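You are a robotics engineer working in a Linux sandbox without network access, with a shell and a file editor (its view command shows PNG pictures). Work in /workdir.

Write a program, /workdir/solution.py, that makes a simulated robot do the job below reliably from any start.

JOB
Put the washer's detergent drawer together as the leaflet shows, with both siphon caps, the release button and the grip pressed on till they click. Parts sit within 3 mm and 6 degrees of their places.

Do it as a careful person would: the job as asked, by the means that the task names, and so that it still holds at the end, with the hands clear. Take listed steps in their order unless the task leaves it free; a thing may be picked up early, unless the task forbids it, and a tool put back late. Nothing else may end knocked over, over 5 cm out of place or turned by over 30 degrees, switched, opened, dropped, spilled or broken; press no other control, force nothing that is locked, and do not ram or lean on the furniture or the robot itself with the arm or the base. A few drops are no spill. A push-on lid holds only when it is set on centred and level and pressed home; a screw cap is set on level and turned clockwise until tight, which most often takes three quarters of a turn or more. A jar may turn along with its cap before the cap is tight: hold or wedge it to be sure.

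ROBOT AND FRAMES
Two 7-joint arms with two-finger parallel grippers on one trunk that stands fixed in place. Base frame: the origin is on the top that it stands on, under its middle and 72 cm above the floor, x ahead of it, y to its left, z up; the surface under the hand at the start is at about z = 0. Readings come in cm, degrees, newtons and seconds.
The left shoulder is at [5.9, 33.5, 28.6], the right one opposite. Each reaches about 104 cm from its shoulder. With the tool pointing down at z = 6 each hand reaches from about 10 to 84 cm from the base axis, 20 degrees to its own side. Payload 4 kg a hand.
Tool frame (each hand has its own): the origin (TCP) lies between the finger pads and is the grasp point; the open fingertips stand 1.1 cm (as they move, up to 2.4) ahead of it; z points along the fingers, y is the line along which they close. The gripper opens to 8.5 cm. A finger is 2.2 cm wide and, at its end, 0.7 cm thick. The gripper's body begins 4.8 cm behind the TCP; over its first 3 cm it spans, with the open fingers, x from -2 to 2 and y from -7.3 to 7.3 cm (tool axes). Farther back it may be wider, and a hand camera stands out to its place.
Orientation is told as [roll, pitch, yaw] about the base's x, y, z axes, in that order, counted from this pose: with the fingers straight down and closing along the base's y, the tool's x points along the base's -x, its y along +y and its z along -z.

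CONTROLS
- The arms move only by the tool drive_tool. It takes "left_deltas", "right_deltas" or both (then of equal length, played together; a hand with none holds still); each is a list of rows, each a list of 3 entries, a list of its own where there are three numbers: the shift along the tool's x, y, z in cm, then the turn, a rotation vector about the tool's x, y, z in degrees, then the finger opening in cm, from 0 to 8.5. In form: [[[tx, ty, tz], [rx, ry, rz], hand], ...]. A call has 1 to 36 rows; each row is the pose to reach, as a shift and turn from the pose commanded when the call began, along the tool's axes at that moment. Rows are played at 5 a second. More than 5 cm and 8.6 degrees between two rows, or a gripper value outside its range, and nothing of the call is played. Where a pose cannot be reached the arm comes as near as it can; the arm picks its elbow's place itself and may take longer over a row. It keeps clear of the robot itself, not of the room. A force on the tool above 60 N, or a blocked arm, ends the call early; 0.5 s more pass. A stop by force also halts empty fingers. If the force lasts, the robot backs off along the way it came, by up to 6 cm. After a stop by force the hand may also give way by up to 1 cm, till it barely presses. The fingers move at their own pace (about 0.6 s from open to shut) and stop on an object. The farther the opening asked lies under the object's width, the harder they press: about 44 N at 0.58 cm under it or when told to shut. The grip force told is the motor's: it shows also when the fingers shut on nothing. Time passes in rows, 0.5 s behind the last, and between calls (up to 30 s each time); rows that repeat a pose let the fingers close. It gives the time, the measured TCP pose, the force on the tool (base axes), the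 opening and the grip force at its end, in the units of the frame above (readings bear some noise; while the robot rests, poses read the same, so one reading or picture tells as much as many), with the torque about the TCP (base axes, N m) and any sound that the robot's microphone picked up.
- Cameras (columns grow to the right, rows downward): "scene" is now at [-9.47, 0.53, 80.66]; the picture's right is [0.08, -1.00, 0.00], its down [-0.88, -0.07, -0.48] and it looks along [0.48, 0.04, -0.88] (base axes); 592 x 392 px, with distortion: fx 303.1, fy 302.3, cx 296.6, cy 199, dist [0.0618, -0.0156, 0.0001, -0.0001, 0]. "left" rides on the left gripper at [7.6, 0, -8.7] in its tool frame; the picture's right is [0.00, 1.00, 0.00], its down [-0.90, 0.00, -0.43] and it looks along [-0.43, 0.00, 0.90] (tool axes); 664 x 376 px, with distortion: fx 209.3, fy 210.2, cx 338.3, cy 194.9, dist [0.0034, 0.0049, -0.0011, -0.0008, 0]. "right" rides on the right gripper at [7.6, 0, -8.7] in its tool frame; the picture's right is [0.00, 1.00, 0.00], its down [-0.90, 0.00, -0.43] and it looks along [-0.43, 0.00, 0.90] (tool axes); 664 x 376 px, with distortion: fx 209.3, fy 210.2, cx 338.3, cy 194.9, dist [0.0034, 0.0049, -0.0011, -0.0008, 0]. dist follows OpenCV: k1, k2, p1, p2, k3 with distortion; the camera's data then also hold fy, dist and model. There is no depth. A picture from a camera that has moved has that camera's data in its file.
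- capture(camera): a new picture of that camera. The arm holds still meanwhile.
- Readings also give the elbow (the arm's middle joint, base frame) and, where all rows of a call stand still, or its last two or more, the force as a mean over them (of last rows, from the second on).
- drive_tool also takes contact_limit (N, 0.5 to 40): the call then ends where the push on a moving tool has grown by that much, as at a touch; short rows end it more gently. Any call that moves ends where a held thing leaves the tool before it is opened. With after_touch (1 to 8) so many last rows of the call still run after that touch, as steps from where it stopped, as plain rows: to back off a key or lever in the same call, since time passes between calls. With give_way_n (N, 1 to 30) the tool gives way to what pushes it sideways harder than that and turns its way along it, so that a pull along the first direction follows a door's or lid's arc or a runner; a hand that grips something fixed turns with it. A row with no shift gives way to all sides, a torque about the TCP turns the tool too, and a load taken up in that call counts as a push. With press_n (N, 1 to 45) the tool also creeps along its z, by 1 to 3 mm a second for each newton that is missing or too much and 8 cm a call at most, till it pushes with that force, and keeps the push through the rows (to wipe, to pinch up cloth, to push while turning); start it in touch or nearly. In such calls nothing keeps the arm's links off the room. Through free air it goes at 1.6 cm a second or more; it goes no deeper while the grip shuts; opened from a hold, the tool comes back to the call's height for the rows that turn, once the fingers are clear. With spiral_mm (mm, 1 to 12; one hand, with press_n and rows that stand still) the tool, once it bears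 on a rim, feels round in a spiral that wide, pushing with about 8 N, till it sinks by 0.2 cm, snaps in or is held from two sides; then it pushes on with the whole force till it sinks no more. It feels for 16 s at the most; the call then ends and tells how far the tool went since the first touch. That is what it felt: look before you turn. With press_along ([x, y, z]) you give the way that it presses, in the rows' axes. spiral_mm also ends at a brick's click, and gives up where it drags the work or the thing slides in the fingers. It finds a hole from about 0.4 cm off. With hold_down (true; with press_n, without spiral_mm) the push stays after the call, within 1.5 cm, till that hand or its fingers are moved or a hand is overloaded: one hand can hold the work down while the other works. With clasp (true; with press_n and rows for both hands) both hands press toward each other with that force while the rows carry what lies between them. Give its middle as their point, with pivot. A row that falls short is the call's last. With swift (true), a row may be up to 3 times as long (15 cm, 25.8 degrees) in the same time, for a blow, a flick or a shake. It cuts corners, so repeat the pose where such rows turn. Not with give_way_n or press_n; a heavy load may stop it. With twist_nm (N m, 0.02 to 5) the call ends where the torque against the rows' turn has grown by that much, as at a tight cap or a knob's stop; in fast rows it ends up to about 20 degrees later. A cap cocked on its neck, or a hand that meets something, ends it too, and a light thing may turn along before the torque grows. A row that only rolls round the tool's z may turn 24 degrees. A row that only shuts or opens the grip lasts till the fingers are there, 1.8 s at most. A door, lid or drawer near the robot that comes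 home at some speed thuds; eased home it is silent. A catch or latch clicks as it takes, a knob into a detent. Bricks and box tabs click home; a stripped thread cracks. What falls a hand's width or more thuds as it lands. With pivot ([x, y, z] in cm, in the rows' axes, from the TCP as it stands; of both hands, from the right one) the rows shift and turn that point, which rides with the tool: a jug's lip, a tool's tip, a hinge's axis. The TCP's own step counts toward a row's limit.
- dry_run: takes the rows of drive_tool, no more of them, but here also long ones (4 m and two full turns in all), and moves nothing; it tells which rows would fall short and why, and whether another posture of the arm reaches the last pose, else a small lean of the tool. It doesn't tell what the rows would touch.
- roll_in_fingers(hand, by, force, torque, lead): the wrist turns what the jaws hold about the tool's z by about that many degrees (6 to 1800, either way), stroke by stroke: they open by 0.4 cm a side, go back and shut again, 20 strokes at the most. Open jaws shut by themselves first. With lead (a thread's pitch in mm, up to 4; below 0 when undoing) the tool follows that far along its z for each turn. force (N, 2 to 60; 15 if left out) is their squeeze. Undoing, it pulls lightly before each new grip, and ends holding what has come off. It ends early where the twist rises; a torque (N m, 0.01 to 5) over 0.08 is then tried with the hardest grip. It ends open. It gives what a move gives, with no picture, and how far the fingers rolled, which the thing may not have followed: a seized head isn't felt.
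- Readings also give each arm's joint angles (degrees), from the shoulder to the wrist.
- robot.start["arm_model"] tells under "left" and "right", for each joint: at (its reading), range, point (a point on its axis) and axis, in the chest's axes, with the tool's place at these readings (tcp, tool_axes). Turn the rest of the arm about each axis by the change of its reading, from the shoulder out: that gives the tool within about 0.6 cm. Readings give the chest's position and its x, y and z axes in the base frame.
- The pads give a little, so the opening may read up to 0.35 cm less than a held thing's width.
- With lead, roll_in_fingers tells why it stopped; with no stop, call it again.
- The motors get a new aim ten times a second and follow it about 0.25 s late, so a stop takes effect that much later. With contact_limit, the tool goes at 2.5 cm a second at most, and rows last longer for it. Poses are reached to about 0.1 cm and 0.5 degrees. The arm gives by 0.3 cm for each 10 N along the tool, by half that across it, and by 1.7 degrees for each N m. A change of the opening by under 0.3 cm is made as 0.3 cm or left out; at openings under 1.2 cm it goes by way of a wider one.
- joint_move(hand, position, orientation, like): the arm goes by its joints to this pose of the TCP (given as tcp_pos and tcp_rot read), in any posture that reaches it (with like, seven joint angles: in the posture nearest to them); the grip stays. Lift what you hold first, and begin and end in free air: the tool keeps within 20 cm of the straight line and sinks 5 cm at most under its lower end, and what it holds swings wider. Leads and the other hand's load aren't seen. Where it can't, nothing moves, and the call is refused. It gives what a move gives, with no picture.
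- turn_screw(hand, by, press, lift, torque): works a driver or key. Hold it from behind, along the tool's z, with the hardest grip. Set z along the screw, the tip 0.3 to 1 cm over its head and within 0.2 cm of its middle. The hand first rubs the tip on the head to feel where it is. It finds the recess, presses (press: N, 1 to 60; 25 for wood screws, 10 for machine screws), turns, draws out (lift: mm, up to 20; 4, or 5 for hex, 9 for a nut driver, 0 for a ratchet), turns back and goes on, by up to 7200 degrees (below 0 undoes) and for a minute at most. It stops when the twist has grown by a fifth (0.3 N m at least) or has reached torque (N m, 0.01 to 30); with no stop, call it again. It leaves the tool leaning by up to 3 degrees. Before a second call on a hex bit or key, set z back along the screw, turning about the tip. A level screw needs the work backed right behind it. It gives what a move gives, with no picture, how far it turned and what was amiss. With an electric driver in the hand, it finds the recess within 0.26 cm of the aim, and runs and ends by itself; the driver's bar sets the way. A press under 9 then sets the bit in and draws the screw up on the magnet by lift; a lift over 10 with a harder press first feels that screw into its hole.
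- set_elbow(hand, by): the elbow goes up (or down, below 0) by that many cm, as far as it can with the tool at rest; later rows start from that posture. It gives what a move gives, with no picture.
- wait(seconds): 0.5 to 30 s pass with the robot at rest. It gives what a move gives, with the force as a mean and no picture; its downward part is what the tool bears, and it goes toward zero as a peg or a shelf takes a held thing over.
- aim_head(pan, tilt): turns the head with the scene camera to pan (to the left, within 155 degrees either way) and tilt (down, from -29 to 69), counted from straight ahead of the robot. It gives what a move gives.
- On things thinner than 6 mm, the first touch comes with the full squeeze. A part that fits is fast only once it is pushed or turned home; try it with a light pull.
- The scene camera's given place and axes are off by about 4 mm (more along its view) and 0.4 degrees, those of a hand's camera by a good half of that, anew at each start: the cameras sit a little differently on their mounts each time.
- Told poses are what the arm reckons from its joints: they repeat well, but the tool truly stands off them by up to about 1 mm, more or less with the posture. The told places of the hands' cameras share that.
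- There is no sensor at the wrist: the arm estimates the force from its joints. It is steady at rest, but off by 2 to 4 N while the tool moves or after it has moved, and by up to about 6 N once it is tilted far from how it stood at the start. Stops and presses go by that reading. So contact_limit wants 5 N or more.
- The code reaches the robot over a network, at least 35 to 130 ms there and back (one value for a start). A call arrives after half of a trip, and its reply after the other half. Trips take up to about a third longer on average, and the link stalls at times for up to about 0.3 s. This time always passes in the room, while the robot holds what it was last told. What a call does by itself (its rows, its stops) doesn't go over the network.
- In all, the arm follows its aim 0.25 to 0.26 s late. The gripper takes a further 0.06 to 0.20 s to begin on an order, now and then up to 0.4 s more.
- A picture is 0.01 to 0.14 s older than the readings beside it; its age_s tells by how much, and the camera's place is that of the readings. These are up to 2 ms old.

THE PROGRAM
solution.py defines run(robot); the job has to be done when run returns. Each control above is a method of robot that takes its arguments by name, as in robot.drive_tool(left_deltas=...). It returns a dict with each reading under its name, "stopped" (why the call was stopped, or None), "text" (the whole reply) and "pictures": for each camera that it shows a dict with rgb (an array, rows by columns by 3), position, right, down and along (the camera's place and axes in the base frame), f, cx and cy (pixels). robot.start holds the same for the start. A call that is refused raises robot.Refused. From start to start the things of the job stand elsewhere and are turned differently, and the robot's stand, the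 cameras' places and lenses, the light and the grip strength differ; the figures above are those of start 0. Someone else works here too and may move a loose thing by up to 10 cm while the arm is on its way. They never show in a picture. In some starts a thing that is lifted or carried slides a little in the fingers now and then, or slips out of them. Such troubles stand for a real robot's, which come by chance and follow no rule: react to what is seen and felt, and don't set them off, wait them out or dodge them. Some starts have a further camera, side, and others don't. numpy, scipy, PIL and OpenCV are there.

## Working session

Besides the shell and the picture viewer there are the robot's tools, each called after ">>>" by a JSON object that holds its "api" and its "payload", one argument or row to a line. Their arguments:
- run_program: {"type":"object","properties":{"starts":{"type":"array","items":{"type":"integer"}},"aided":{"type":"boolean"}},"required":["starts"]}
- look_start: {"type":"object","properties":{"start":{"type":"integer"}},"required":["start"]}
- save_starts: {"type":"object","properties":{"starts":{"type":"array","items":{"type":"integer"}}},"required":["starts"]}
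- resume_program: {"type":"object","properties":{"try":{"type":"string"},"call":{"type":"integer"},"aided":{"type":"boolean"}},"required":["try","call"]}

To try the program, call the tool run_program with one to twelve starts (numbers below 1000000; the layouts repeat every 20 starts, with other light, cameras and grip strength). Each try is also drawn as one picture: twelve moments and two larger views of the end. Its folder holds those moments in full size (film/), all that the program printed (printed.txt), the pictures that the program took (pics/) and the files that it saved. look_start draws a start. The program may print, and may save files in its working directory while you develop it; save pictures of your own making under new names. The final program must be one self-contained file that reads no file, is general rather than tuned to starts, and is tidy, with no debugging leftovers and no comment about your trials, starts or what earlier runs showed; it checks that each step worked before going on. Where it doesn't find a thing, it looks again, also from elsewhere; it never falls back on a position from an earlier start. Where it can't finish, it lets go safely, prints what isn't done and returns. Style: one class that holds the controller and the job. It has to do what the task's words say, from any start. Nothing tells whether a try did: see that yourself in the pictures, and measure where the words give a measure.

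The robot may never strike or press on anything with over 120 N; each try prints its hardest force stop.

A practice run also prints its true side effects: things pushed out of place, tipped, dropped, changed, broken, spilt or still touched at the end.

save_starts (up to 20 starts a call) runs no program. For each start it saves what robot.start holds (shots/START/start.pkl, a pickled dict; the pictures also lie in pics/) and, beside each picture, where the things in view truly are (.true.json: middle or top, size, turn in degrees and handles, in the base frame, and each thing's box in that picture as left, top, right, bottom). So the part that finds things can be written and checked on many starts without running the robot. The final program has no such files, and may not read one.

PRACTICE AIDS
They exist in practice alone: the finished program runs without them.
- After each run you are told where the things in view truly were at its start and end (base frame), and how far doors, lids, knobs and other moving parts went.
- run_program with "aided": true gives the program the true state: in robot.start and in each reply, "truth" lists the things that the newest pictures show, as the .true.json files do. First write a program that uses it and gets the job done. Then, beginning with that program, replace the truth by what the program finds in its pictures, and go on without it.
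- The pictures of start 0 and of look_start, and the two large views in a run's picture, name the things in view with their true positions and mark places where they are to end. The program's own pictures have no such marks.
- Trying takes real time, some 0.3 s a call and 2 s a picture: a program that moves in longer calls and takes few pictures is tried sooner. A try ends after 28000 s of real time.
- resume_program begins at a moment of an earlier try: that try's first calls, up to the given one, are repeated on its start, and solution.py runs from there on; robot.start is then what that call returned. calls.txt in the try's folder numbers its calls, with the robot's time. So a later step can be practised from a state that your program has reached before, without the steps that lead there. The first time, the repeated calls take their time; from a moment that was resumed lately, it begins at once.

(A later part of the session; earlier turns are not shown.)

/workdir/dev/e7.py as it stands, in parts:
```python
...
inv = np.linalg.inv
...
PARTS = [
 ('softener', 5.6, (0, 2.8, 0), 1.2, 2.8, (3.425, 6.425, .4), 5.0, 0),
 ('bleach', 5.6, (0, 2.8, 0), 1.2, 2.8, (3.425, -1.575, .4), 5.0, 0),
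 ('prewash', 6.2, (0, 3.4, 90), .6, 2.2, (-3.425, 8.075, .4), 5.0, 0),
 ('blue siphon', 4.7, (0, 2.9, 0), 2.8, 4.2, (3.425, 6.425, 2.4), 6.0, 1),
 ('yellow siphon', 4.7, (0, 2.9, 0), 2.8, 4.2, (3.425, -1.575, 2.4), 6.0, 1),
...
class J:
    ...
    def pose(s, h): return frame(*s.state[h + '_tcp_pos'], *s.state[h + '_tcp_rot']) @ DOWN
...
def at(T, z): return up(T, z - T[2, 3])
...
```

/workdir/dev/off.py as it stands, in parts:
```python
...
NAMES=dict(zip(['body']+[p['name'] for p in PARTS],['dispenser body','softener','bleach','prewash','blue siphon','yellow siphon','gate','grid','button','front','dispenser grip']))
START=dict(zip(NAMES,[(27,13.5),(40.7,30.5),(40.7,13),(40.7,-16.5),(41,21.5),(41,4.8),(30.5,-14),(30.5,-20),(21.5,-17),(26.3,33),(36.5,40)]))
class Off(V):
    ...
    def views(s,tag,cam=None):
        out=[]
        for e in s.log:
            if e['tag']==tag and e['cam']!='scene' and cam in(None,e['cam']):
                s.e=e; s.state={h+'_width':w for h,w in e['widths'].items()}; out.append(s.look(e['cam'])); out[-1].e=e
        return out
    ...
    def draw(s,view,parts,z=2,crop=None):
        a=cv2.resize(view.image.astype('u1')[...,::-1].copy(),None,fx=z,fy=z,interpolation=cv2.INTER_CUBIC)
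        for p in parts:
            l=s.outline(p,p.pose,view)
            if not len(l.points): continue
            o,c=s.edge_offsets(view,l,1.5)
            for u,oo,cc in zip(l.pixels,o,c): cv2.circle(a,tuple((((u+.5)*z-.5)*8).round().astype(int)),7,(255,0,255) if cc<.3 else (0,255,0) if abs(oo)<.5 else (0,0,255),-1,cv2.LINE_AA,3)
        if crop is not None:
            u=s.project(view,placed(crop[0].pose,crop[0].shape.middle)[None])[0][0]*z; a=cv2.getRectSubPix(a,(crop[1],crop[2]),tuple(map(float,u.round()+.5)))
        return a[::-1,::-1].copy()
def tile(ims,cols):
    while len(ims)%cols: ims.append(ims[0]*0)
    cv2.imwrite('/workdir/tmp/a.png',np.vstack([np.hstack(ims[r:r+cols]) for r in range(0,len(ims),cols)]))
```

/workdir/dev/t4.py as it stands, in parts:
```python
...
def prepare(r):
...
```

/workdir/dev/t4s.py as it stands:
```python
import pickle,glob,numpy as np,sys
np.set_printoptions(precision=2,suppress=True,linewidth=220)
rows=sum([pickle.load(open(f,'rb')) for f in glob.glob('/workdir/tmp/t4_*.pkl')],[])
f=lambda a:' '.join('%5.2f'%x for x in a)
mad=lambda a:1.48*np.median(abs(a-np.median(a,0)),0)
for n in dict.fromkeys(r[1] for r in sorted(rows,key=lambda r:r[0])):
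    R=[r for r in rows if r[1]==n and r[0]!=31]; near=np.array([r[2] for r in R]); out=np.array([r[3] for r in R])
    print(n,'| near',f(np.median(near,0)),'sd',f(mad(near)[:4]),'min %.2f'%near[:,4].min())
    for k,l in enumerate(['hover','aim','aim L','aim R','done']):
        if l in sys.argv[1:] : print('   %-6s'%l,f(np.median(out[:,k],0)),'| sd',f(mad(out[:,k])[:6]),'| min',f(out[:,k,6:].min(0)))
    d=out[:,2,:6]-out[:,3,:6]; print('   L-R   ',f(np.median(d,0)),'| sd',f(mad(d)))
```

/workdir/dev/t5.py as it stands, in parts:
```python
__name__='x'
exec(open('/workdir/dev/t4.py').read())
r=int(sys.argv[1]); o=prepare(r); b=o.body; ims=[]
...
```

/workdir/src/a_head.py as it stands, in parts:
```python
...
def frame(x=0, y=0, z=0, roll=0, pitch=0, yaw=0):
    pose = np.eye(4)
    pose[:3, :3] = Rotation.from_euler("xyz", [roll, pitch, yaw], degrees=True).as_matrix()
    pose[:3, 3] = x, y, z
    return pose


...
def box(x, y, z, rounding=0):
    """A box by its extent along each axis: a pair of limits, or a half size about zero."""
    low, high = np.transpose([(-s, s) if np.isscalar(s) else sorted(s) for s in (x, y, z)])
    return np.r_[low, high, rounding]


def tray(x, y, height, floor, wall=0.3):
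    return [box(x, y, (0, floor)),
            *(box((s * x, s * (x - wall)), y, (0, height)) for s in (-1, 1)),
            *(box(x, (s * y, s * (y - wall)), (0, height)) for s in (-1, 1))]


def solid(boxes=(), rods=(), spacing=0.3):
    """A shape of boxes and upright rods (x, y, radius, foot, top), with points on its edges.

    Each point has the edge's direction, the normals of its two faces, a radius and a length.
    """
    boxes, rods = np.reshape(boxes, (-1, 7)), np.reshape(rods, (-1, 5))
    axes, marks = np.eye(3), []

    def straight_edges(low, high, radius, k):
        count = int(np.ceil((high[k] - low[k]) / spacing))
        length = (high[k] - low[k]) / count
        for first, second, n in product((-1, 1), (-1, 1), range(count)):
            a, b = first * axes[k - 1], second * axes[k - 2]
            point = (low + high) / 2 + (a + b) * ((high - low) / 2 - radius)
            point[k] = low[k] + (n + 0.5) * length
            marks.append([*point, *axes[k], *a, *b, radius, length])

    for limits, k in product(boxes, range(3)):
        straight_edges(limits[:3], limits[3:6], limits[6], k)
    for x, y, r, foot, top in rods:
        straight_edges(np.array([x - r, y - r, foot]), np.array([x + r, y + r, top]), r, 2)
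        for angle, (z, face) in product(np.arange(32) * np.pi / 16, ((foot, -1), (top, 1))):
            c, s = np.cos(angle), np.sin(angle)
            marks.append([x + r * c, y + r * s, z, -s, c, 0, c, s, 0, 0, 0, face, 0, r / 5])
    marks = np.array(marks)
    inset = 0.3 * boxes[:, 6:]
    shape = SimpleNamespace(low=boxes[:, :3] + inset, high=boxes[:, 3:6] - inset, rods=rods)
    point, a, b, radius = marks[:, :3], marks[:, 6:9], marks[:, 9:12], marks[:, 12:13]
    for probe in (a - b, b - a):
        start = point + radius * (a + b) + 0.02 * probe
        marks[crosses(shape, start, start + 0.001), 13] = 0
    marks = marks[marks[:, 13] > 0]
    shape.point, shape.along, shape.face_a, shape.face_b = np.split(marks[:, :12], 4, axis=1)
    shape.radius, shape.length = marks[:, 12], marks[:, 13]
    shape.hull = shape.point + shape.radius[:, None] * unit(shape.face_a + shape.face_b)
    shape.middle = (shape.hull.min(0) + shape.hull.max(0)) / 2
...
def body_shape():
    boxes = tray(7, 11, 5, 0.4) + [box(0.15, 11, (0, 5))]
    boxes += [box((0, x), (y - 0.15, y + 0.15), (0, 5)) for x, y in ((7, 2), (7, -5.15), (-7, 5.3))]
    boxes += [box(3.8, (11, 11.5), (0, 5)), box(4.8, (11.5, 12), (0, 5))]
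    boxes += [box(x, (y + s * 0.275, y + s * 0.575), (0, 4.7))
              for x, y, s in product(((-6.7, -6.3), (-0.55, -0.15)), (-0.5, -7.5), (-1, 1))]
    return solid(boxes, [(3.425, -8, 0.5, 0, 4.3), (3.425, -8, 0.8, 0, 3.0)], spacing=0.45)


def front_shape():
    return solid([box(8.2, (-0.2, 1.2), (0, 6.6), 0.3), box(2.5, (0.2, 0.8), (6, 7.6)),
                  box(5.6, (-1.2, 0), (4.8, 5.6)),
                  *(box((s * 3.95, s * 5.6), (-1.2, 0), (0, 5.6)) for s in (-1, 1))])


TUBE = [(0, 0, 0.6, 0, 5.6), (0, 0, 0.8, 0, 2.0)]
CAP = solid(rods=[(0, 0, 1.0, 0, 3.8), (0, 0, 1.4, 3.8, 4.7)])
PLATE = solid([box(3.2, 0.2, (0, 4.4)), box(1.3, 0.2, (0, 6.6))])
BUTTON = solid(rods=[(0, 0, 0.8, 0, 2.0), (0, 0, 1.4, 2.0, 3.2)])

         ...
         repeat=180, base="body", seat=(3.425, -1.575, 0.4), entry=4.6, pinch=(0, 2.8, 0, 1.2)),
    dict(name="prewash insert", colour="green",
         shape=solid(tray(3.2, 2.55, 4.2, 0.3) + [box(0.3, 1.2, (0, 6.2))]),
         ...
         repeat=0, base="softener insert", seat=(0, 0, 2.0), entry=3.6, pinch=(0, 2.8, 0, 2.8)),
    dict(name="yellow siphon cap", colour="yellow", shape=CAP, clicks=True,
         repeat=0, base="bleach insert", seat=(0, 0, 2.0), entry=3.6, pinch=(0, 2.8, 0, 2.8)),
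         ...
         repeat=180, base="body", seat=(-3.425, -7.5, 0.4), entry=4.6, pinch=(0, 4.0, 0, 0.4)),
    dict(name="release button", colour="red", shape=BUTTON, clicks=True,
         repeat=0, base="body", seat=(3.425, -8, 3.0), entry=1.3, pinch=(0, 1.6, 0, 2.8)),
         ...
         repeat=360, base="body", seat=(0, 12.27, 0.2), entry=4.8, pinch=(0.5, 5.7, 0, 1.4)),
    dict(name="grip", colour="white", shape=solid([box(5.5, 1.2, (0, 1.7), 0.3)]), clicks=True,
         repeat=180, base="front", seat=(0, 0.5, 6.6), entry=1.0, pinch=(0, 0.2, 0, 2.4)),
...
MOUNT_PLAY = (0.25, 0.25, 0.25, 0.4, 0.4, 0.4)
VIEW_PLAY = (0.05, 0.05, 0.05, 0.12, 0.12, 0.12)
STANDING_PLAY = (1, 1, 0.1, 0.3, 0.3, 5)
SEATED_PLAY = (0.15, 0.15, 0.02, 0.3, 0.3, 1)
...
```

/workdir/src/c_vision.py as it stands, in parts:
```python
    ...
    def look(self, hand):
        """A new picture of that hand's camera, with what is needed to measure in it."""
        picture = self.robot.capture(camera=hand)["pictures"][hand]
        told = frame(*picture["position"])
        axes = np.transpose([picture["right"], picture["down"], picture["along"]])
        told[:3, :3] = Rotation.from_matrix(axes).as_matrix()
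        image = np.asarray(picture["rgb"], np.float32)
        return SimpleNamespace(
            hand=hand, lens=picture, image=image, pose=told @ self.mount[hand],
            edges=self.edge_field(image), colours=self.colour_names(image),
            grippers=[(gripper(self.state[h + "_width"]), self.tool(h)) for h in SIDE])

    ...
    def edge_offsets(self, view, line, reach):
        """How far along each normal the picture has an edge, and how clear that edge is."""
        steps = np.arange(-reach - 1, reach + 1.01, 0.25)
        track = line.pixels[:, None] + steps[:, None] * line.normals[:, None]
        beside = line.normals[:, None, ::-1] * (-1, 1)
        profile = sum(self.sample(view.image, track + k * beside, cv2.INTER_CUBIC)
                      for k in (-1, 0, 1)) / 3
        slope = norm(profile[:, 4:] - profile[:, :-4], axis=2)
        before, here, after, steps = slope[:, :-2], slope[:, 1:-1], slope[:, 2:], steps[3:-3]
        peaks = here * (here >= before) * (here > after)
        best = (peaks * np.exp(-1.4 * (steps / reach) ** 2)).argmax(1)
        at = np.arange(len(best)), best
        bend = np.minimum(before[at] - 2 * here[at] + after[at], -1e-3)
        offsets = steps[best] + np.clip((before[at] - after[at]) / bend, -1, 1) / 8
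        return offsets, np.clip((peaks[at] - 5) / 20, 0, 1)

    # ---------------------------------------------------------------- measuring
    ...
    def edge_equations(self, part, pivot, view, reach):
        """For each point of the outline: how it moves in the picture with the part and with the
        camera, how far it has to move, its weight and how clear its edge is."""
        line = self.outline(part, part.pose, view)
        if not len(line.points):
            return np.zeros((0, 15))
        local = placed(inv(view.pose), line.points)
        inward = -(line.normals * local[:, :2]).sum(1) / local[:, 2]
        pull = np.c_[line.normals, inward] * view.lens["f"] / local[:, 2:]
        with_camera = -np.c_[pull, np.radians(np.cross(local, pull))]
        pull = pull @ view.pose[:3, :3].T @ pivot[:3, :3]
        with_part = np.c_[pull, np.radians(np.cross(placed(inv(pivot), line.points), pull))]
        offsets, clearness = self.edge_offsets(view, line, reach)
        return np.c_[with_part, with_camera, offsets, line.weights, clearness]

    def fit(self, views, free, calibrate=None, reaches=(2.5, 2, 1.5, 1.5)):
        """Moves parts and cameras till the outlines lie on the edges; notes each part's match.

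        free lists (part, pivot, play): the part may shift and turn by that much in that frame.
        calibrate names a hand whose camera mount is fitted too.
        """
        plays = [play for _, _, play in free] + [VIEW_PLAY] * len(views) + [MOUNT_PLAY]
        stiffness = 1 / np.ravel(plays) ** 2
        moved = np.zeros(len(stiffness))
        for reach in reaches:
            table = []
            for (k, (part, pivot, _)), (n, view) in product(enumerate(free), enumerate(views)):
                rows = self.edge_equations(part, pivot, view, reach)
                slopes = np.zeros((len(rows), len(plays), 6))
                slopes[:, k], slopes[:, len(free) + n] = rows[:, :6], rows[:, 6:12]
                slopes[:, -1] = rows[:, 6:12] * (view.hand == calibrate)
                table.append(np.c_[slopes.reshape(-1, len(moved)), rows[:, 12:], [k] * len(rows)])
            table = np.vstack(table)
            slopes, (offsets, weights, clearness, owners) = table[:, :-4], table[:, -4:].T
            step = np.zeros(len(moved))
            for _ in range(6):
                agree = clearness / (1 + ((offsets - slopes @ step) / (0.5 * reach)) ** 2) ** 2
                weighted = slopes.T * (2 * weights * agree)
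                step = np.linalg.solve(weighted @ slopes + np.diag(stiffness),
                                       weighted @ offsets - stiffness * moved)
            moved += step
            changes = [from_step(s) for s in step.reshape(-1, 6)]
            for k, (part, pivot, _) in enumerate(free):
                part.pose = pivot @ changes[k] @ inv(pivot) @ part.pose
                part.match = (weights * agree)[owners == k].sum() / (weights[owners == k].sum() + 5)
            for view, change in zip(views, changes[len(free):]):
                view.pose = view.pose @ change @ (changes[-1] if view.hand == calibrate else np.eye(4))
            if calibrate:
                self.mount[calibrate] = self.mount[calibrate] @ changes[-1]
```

View /workdir/tmp/a.png

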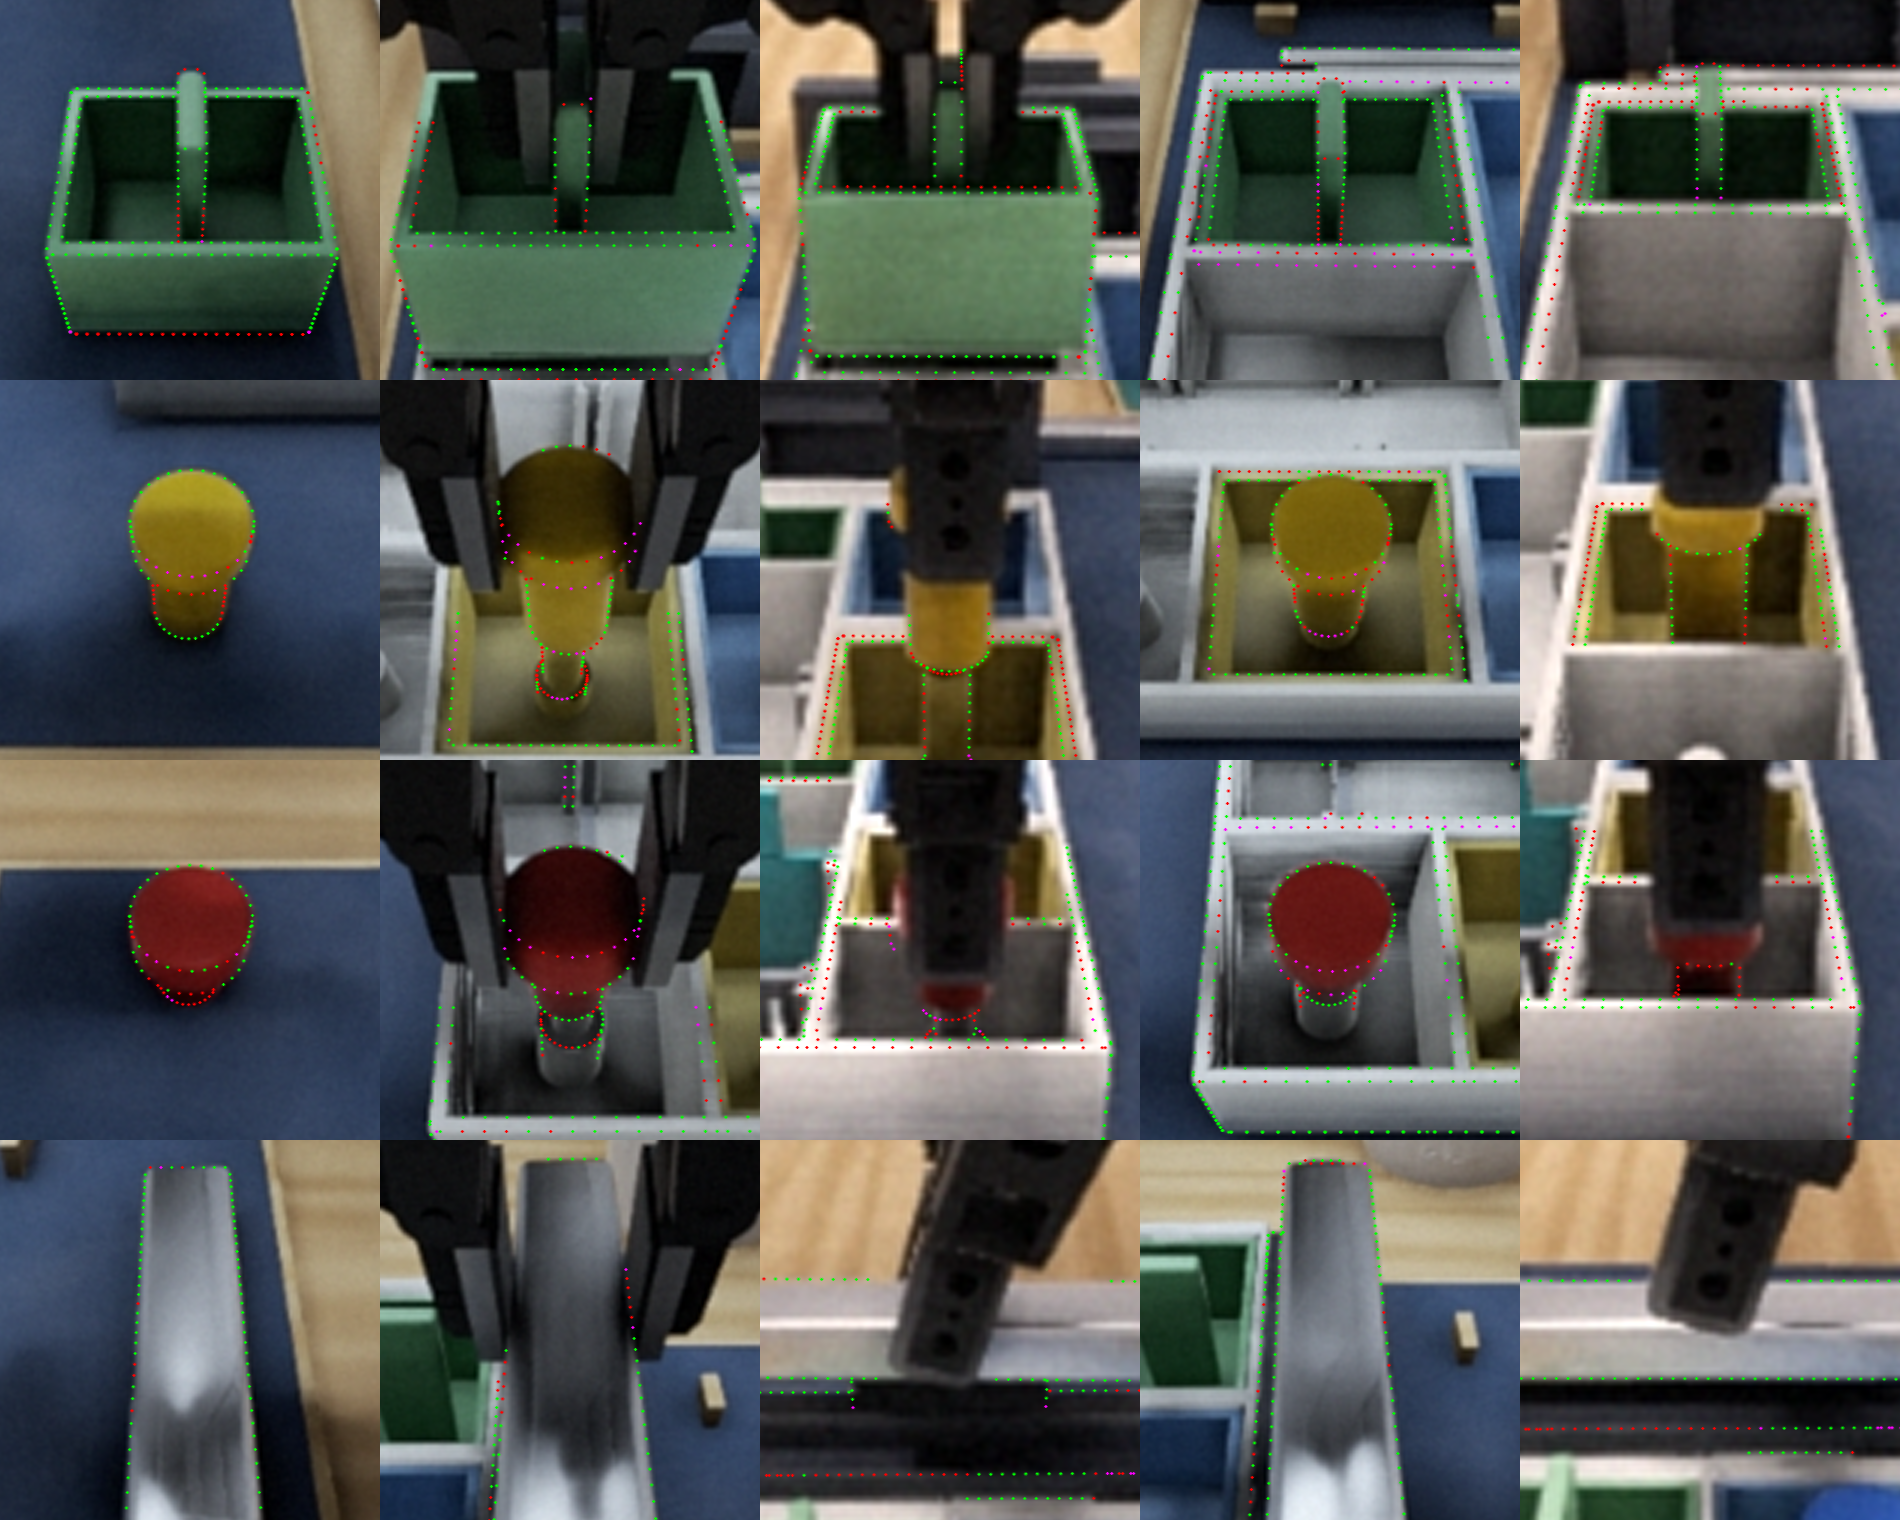

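```bash
cd /workdir; cat > dev/t6.py <<'E'
__name__='x'
exec(open('/workdir/dev/t4.py').read())
import copy
MODELS={
 'yellow siphon cap':(lambda r,R,h,H:solid(rods=[(0,0,r,0,h),(0,0,R,h,H)]),[1,1.4,3.8,4.7],[.04,.04,.15,.08]),
 'release button':(lambda r,R,h,H:solid(rods=[(0,0,r,0,h),(0,0,R,h,H)]),[.8,1.4,2,3.2],[.04,.04,.15,.08]),
 'grip':(lambda x,y,z,r:solid([box(x,y,(0,z),r)]),[5.5,1.2,1.7,.3],[.05,.03,.05,.1]),
 'front':(lambda r,a,b,c:solid([box(8.2,(-.2,1.2),(0,6.6),r),box(a,(.2,.8),(6,7.6)),box(5.6,(-1.2,0),(b,5.6)),*(box((s*c,s*5.6),(-1.2,0),(0,5.6)) for s in(-1,1))]),[.3,2.5,4.8,3.95],[.1,.08,.1,.1]),
 'prewash insert':(lambda a,b,c,d:solid(tray(3.2,a,4.2,.3)+[box(b,c,(0,d))]),[2.55,.3,1.2,6.2],[.04,.03,.06,.08]),
}
os_=[prepare(r) for r in (27,32,34,35,36,38)]
for n in sys.argv[1:]:
    n=[k for k in MODELS if n in k][0]; make,x0,dx=MODELS[n]; data=[]
    for o in os_:
        p=o.parts[n]; names=[d['name'] for d in PARTS]
        for k in names: o.parts[k].pose=o.parts[o.parts[k].base].pose@frame(*o.parts[k].seat) if names.index(k)<=names.index(n) else frame(*START[k],.9)
        S=p.pose; t=NAMES[n]
        data+=[(o,o.views(t+':far')+o.views(t+':near'),frame(*START[n],.9)),(o,o.views(t+':aim'),S@frame(z=p.entry+.4)),(o,o.views(t+':done'),S)]
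    def score(x):
        sh=make(*x); m=[]
        for o,vs,P in data:
            p=o.parts[n]; p.shape=sh; p.pose=P; vs=[copy.copy(v) for v in vs]
            o.fit(vs,[(p,P,(.2,.2,.1,.3,.3,.5))],reaches=(2.5,1.5,1.5))
            R=np.vstack([o.edge_equations(p,P,v,1.5) for v in vs]); m.append((R[:,13]*R[:,14]/(1+(R[:,12]/.5)**2)**2).sum()/R[:,13].sum())
        return np.mean(m)*100
    for i in range(4):
        xs=[x0[i]+k*dx[i] for k in(-2,-1,0,1,2)]; sc=[score(x0[:i]+[v]+x0[i+1:]) for v in xs]
        print(n,i,np.round(xs,2),np.round(sc,1)); x0[i]=xs[int(np.argmax(sc))]
E
(python3 dev/t6.py yellow button prewash > tmp/o1 & python3 dev/t6.py grip front >tmp/o2; wait); cat tmp/o1 tmp/o2
```

```text
yellow siphon cap 0 [0.92 0.96 1.   1.04 1.08] [41.7 41.8 44.4 45.8 48. ]
yellow siphon cap 1 [1.32 1.36 1.4  1.44 1.48] [37.8 44.7 48.  41.1 33.5]
yellow siphon cap 2 [3.5  3.65 3.8  3.95 4.1 ] [43.6 45.4 48.  47.7 43.2]
yellow siphon cap 3 [4.54 4.62 4.7  4.78 4.86] [50.9 51.3 48.  45.1 39.5]
release button 0 [0.72 0.76 0.8  0.84 0.88] [36.3 36.9 37.9 39.1 38.8]
release button 1 [1.32 1.36 1.4  1.44 1.48] [40.3 43.9 39.1 30.4 24.9]
release button 2 [1.7  1.85 2.   2.15 2.3 ] [37.  38.6 43.9 43.1 37.8]
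release button 3 [3.04 3.12 3.2  3.28 3.36] [38.5 43.7 43.9 39.8 37.3]
prewash insert 0 [2.47 2.51 2.55 2.59 2.63] [54.  54.4 52.4 50.  51.2]
prewash insert 1 [0.24 0.27 0.3  0.33 0.36] [50.5 52.5 54.4 53.6 50.5]
prewash insert 2 [1.08 1.14 1.2  1.26 1.32] [54.8 54.6 54.4 54.3 54.3]
prewash insert 3 [6.04 6.12 6.2  6.28 6.36] [54.2 54.7 54.8 54.2 54.1]
grip 0 [5.4  5.45 5.5  5.55 5.6 ] [59.9 61.9 60.9 59.4 57.4]
grip 1 [1.14 1.17 1.2  1.23 1.26] [53.8 59.3 61.9 54.4 47.1]
grip 2 [1.6  1.65 1.7  1.75 1.8 ] [58.1 60.5 61.9 61.  59.1]
grip 3 [0.1 0.2 0.3 0.4 0.5] [49.2 52.3 61.9 58.8 53.2]
front 0 [0.1 0.2 0.3 0.4 0.5] [43.1 44.  46.1 46.  44.4]
front 1 [2.34 2.42 2.5  2.58 2.66] [45.6 46.1 46.1 45.5 45.5]
front 2 [4.6 4.7 4.8 4.9 5. ] [45.  45.  46.1 45.3 44.3]
front 3 [3.75 3.85 3.95 4.05 4.15] [45.2 45.2 46.1 45.5 45.1]
```

```bash
cd /workdir; sed -i 's/\[1,1.4,3.8,4.7\],\[.04,.04,.15,.08\]/[1.12,1.39,3.85,4.62],[.03,.015,.08,.05]/; s/\[.8,1.4,2,3.2\],\[.04,.04,.15,.08\]/[.86,1.37,2.05,3.15],[.04,.015,.08,.05]/' dev/t6.py; (python3 dev/t6.py yellow > tmp/o1 & python3 dev/t6.py button >tmp/o2; wait); cat tmp/o1 tmp/o2
cat > dev/t7.py <<'E'
__name__='x'
exec(open('/workdir/dev/t4.py').read())
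ims=[]
for r in (34,32):
  o=prepare(r)
  for n,t in (('yellow siphon cap','yellow siphon:near'),('yellow siphon cap','blue siphon:near'),('release button','button:near'),('release button','grid:near')):
    p=o.parts[n]; ims.append(o.draw(o.views(t)[0],[],z=6,crop=(p,420,420)))
tile(ims,4)
E
python3 dev/t7.py
```

```text
yellow siphon cap 0 [1.06 1.09 1.12 1.15 1.18] [49.4 47.7 41.9 38.5 37.3]
yellow siphon cap 1 [1.36 1.38 1.39 1.4  1.42] [42.8 45.9 49.4 51.  49.5]
yellow siphon cap 2 [3.69 3.77 3.85 3.93 4.01] [47.9 49.8 51.  48.8 45.8]
yellow siphon cap 3 [4.52 4.57 4.62 4.67 4.72] [47.8 50.3 51.  49.2 47.4]
release button 0 [0.78 0.82 0.86 0.9  0.94] [41.3 44.4 46.  42.8 40.4]
release button 1 [1.34 1.36 1.37 1.38 1.4 ] [39.7 43.4 46.  46.7 44.6]
release button 2 [1.89 1.97 2.05 2.13 2.21] [39.9 43.  46.7 45.4 41.4]
release button 3 [3.05 3.1  3.15 3.2  3.25] [43.3 46.1 46.7 44.9 41. ]
```

View /workdir/tmp/a.png

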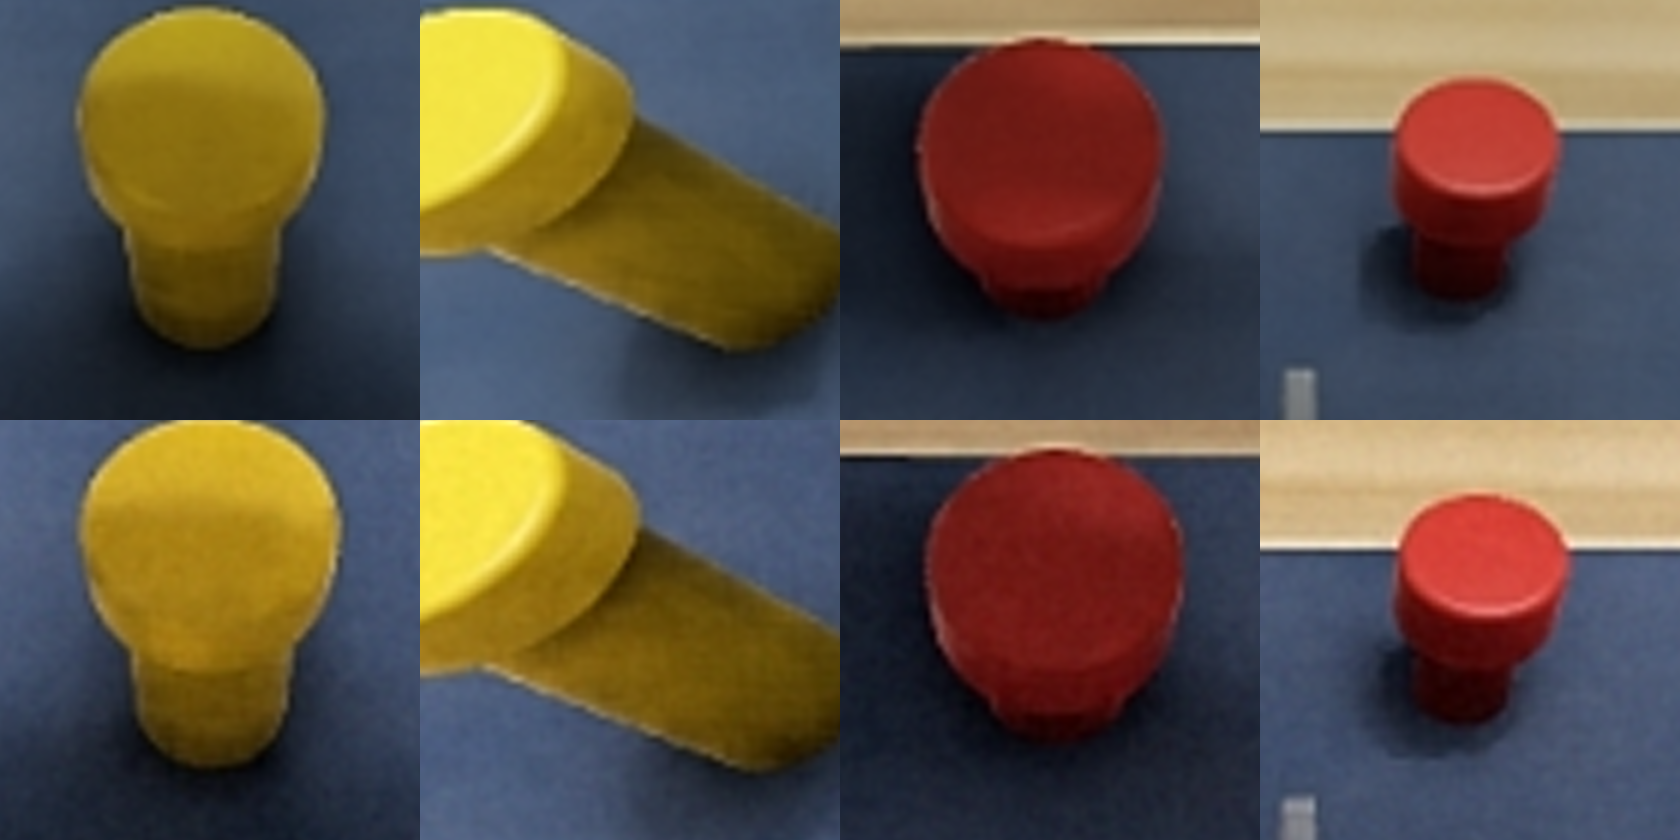

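```bash
cd /workdir; python3 - <<'E'
s=open('src/a_head.py').read()
def rep(a,b):
    global s
    assert s.count(a)==1,(a,s.count(a)); s=s.replace(a,b)
rep('''def tray(x''','''def rod(radius, foot, top, rounding=0, at=(0, 0)):
    return np.r_[at, radius, foot, top, rounding]


def tray(x''')
rep('''upright rods (x, y, radius, foot, top), with''','''upright rods, with''')
rep('np.reshape(rods, (-1, 5))','np.reshape(rods, (-1, 6))')
rep('''    for x, y, r, foot, top in rods:
        straight_edges(np.array([x - r, y - r, foot]), np.array([x + r, y + r, top]), r, 2)
        for angle, (z, face) in product(np.arange(32) * np.pi / 16, ((foot, -1), (top, 1))):
            c, s = np.cos(angle), np.sin(angle)
            marks.append([x + r * c, y + r * s, z, -s, c, 0, c, s, 0, 0, 0, face, 0, r / 5])
    marks = np.array(marks)
    inset = 0.3 * boxes[:, 6:]
    shape = SimpleNamespace(low=boxes[:, :3] + inset, high=boxes[:, 3:6] - inset, rods=rods)
''','''    for x, y, r, foot, top, rounding in rods:
        straight_edges(np.array([x - r, y - r, foot]), np.array([x + r, y + r, top]), r, 2)
        for angle, (z, up) in product(np.arange(32) * np.pi / 16, ((foot, -1), (top, 1))):
            c, s = np.cos(angle), np.sin(angle)
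            point = x + (r - rounding) * c, y + (r - rounding) * s, z - up * rounding
            marks.append([*point, -s, c, 0, c, s, 0, 0, 0, up, rounding, r / 5])
    marks = np.array(marks)
    inset = 0.3 * boxes[:, 6:]
    shape = SimpleNamespace(low=boxes[:, :3] + inset, high=boxes[:, 3:6] - inset,
                            rods=rods[:, :5] + 0.3 * rods[:, 5:] * (0, 0, -1, 1, -1))
''')
rep('''[(3.425, -8, 0.5, 0, 4.3), (3.425, -8, 0.8, 0, 3.0)], spacing=0.45)''','''[rod(r, 0, top, at=(3.425, -8)) for r, top in ((0.5, 4.3), (0.8, 3))], 0.45)''')
rep('TUBE = [(0, 0, 0.6, 0, 5.6), (0, 0, 0.8, 0, 2.0)]','TUBE = [rod(0.6, 0, 5.6), rod(0.8, 0, 2.0)]')
rep('[(0, 0, 1.0, 0, 3.8), (0, 0, 1.4, 3.8, 4.7)]','[rod(1.06, 0, 3.9), rod(1.4, 3.8, 4.7, 0.15)]')
rep('[(0, 0, 0.8, 0, 2.0), (0, 0, 1.4, 2.0, 3.2)]','[rod(0.86, 0, 2.1), rod(1.4, 2.0, 3.2, 0.15)]')
rep('box(5.5, 1.2, (0, 1.7), 0.3)','box(5.5, 1.2, (0, 1.7), 0.34)')
rep('(0, 6.6), 0.3)','(0, 6.6), 0.34)')
rep('STANDING_PLAY = (1, 1, 0.1, 0.3, 0.3, 5)','STANDING_PLAY = (1, 1, 0.03, 0.1, 0.1, 5)')
open('src/a_head.py','w').write(s)
s=open('src/c_vision.py').read()
rep('''        """How far along each normal the picture has an edge, and how clear that edge is."""''',
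'''        """How far along each normal the picture has an edge, how clear that edge is, and which
        way an overexposed side of it has pushed it."""''')
rep('''        return offsets, np.clip((peaks[at] - 5) / 20, 0, 1)
''','''        sides = [profile[at[0], np.clip(best + 3 + k, 0, len(steps) + 5)].mean(1) for k in (-5, 5)]
        glare = np.clip((np.array(sides) - 200) / 50, 0, 1)
        return offsets, np.clip((peaks[at] - 5) / 20, 0, 1), glare[0] - glare[1]
''')
rep('''        """For each point of the outline: how it moves in the picture with the part and with the
        camera, how far it has to move, its weight and how clear its edge is."""''',
'''        """For each point of the outline: how it moves in the picture with the part, the camera
        and glare, how far it has to move, its weight and how clear its edge is."""''')
rep('np.zeros((0, 15))','np.zeros((0, 16))')
rep('''        offsets, clearness = self.edge_offsets(view, line, reach)
        return np.c_[with_part, with_camera, offsets, line.weights, clearness]''','''        offsets, clearness, glare = self.edge_offsets(view, line, reach)
        offsets -= view.glare * glare
        return np.c_[with_part, with_camera, glare, offsets, line.weights, clearness]''')
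rep('image=image, pose=','image=image, glare=0, pose=')
i=s.index('        plays = [play for')
s=s[:i]+'''        plays = [play for _, _, play in free] + [VIEW_PLAY] * len(views) + [MOUNT_PLAY]
        stiffness = 1 / np.r_[np.ravel(plays), [GLARE_PLAY] * len(views)] ** 2
        moved = np.zeros(len(stiffness))
        for reach in reaches:
            table = []
            for (k, (part, pivot, _)), (n, view) in product(enumerate(free), enumerate(views)):
                rows = self.edge_equations(part, pivot, view, reach)
                slopes = np.zeros((len(rows), len(plays), 6))
                slopes[:, k], slopes[:, len(free) + n] = rows[:, :6], rows[:, 6:12]
                slopes[:, -1] = rows[:, 6:12] * (view.hand == calibrate)
                table.append(np.c_[slopes.reshape(-1, 6 * len(plays)),
                                   rows[:, 12:13] * np.eye(len(views))[n],
                                   rows[:, 13:], [k] * len(rows)])
            table = np.vstack(table)
            slopes, (offsets, weights, clearness, owners) = table[:, :-4], table[:, -4:].T
            step = np.zeros(len(moved))
            for _ in range(6):
                agree = clearness / (1 + ((offsets - slopes @ step) / (0.5 * reach)) ** 2) ** 2
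                weighted = slopes.T * (2 * weights * agree)
                step = np.linalg.solve(weighted @ slopes + np.diag(stiffness),
                                       weighted @ offsets - stiffness * moved)
            moved += step
            *changes, remount = map(from_step, step[:-len(views)].reshape(-1, 6))
            for k, (part, pivot, _) in enumerate(free):
                part.pose = pivot @ changes[k] @ inv(pivot) @ part.pose
                part.match = (weights * agree)[owners == k].sum() / (weights[owners == k].sum() + 5)
            for view, change, glare in zip(views, changes[len(free):], step[-len(views):]):
                view.pose = view.pose @ change @ (remount if view.hand == calibrate else np.eye(4))
                view.glare += glare
            if calibrate:
                self.mount[calibrate] = self.mount[calibrate] @ remount
'''
open('src/c_vision.py','w').write(s)
open('src/a_head.py','a').write('GLARE_PLAY = 0.5     # pixels\n')
E
sed -i 's/o,c=s.edge_offsets(view,l,1.5)/o,c,g=s.edge_offsets(view,l,1.5); o=o-g*view.glare/' dev/off.py
sed -i 's/^        R=np.vstack.*//; s/R\[:,13\]\*R\[:,14\]\/(1+(R\[:,12\]/R[:,14]*R[:,15]\/(1+(R[:,13]/; s/R\[:,13\].sum()/R[:,14].sum()/' dev/t6.py
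cat > dev/t4r.sh <<'E'
(python3 dev/t4.py 27 28 29 30 31 32 >tmp/o1 & python3 dev/t4.py 33 34 35 36 37 38 > tmp/o2; wait); grep ^31 tmp/o1;  python3 dev/t4s.py "$@"
E
cat >> dev/t4s.py <<'E'
if '31' in sys.argv:
  for r in rows:
    if r[0]==31: print(r[1][:8],f(r[2]),'|',f(r[3][1]),'|',f(r[3][4][:3]))
E
bash dev/t4r.sh aim 31
```

```text
31 [ 0.11  0.24 -0.42  0.09 -0.04 -0.02] [-0.04 -0.11 -0.13  0.    0.2  -0.29]
softener insert | near -0.00  0.01  0.02  0.09  0.69 sd  0.05  0.04  0.01  0.06 min 0.64
   aim    -0.02 -0.00  0.03 -0.36  0.80 -0.02  0.67  0.64  0.64 | sd  0.14  0.01  0.05  0.39  1.16  0.19 | min  0.49  0.62  0.62
   L-R    -0.07  0.02 -0.05  1.23  1.13 -0.22 | sd  0.06  0.03  0.07  0.27  0.70  0.23
bleach insert | near  0.00 -0.00  0.02 -0.04  0.69 sd  0.03  0.04  0.01  0.13 min 0.55
   aim    -0.03  0.00  0.13 -0.45  0.99  0.21  0.67  0.61  0.61 | sd  0.06  0.10  0.06  0.17  0.48  0.16 | min  0.49  0.56  0.56
   L-R    -0.05 -0.02 -0.03  0.64  1.05 -0.22 | sd  0.06  0.05  0.17  0.25  1.05  0.17
prewash insert | near -0.03  0.05  0.01  0.06  0.63 sd  0.04  0.02  0.01  0.25 min 0.53
   aim    -0.09 -0.27  0.01 -2.28  0.12  0.33  0.57  0.53  0.53 | sd  0.05  0.16  0.08  3.11  0.45  0.34 | min  0.48  0.46  0.46
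   L-R    -0.03 -0.20 -0.05 -0.62 -0.25  0.33 | sd  0.07  0.34  0.14  2.98  0.48  0.39
blue siphon cap | near -0.10  0.00  0.01  0.00  0.37 sd  0.06  0.05  0.01  0.00 min 0.31
   aim    -0.08  0.03  0.03  0.15  0.22  0.17  0.39  0.65  0.57 | sd  0.03  0.05  0.06  0.46  0.88  0.06 | min  0.36  0.63  0.49
   L-R    -0.03 -0.07  0.12  0.07  0.89 -0.11 | sd  0.06  0.03  0.08  0.50  1.26  0.29
yellow siphon cap | near -0.03  0.01  0.02  0.00  0.55 sd  0.04  0.04  0.00  0.00 min 0.47
   aim    -0.02  0.03 -0.04  0.26 -0.53  0.05  0.44  0.63  0.59 | sd  0.05  0.08  0.05  0.52  0.34  0.18 | min  0.31  0.58  0.49
   L-R    -0.03 -0.03 -0.05  0.17 -0.04  0.06 | sd  0.04  0.06  0.12  0.58  1.20  0.26
liquid gate | near -0.04  0.02  0.00 -0.09  0.58 sd  0.02  0.04  0.00  0.25 min 0.39
   aim    -0.06 -0.01 -0.02  0.07  0.07  0.09  0.66  0.57  0.57 | sd  0.04  0.07  0.04  0.27  0.35  0.19 | min  0.55  0.49  0.49
   L-R    -0.06  0.07 -0.13  0.63 -0.32  0.08 | sd  0.05  0.10  0.20  0.36  0.71  0.70
outlet grid | near -0.02 -0.04  0.00  0.25  0.59 sd  0.08  0.07  0.00  0.34 min 0.52
   aim    -0.01 -0.04 -0.13 -0.17 -0.59  0.12  0.54  0.55  0.55 | sd  0.06  0.03  0.06  0.38  0.65  0.60 | min  0.46  0.47  0.47
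   L-R     0.10  0.10 -0.09  1.04 -1.73 -0.14 | sd  0.13  0.13  0.16  0.66  1.82  0.75
release button | near  0.02 -0.03  0.01  0.00  0.52 sd  0.02  0.05  0.00  0.00 min 0.39
   aim    -0.02 -0.03  0.01 -0.21  0.52 -0.05  0.37  0.60  0.60 | sd  0.06  0.04  0.06  0.21  0.28  0.29 | min  0.30  0.52  0.52
   L-R    -0.00  0.00  0.03 -0.11 -0.00  0.10 | sd  0.09  0.10  0.07  0.24  0.66  0.26
front | near -0.04 -0.01  0.00 -0.11  0.51 sd  0.04  0.05  0.01  0.17 min 0.29
   aim    -0.06  0.10 -0.00  0.54 -0.16 -0.04  0.57  0.60  0.60 | sd  0.02  0.03  0.04  0.24  0.10  0.18 | min  0.51  0.54  0.54
   L-R     0.00  0.05  0.00  0.57 -0.13 -0.05 | sd  0.05  0.08  0.17  0.39  0.53  0.16
grip | near -0.53  0.01 -0.00  0.09  0.64 sd  0.04  0.03  0.00  0.12 min 0.59
   aim     0.00  0.05  0.02  0.44  0.44 -0.31  0.69  0.59  0.52 | sd  0.06  0.04  0.03  0.14  0.06  0.11 | min  0.57  0.57  0.45
   L-R     0.09  0.06 -0.01  0.04 -0.05 -0.41 | sd  0.02  0.05  0.04  0.25  0.13  0.61
softener  0.05 -0.11  0.01 -0.10  0.68 |  0.03  0.05  0.08 -0.07  1.26 -0.12  0.63  0.58  0.58 |  0.05  0.07  0.02
bleach i  0.02 -0.14  0.01 -0.20  0.65 | -0.12 -0.07  0.13 -0.72  1.75  0.48  0.71  0.57  0.57 |  0.01  0.07  0.06
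prewash  -0.12 -0.07  0.00  0.09  0.67 |  0.01  0.03  0.08  1.54 -0.02  0.46  0.70  0.54  0.54 | -0.02 -0.59  0.52
blue sip -0.12 -0.14 -0.00  0.00  0.40 | -0.13 -0.08  0.03 -0.14 -0.94 -0.35  0.43  0.54  0.64 | -0.00  0.07 -0.06
yellow s -0.01 -0.16  0.02  0.00  0.53 | -0.02 -0.08  0.02 -0.19 -1.28 -0.03  0.48  0.56  0.64 |  0.01  0.03  0.00
liquid g -0.09 -0.09  0.00 -0.34  0.72 | -0.15 -0.05  0.09 -1.21  0.46  0.41  0.58  0.49  0.49 |  0.12  0.00  0.06
outlet g -0.06 -0.12  0.00 -0.31  0.65 | -0.01  0.01 -0.26 -0.09 -0.54  0.84  0.53  0.46  0.46 | -0.02 -0.10 -0.00
release  -0.07 -0.11  0.01  0.00  0.60 | -0.04  0.01  0.02 -0.78  1.19  0.38  0.42  0.51  0.51 | -0.05  0.03 -0.13
front  0.05 -0.10  0.00 -0.34  0.52 | -0.00  0.03  0.02 -0.18 -0.03  0.42  0.61  0.45  0.45 |  0.00 -0.02 -0.10
grip -0.42 -0.12  0.00 -0.29  0.67 |  0.01 -0.07 -0.00  0.19  0.73 -0.41  0.60  0.48  0.51 | -0.02 -0.01 -0.03
```

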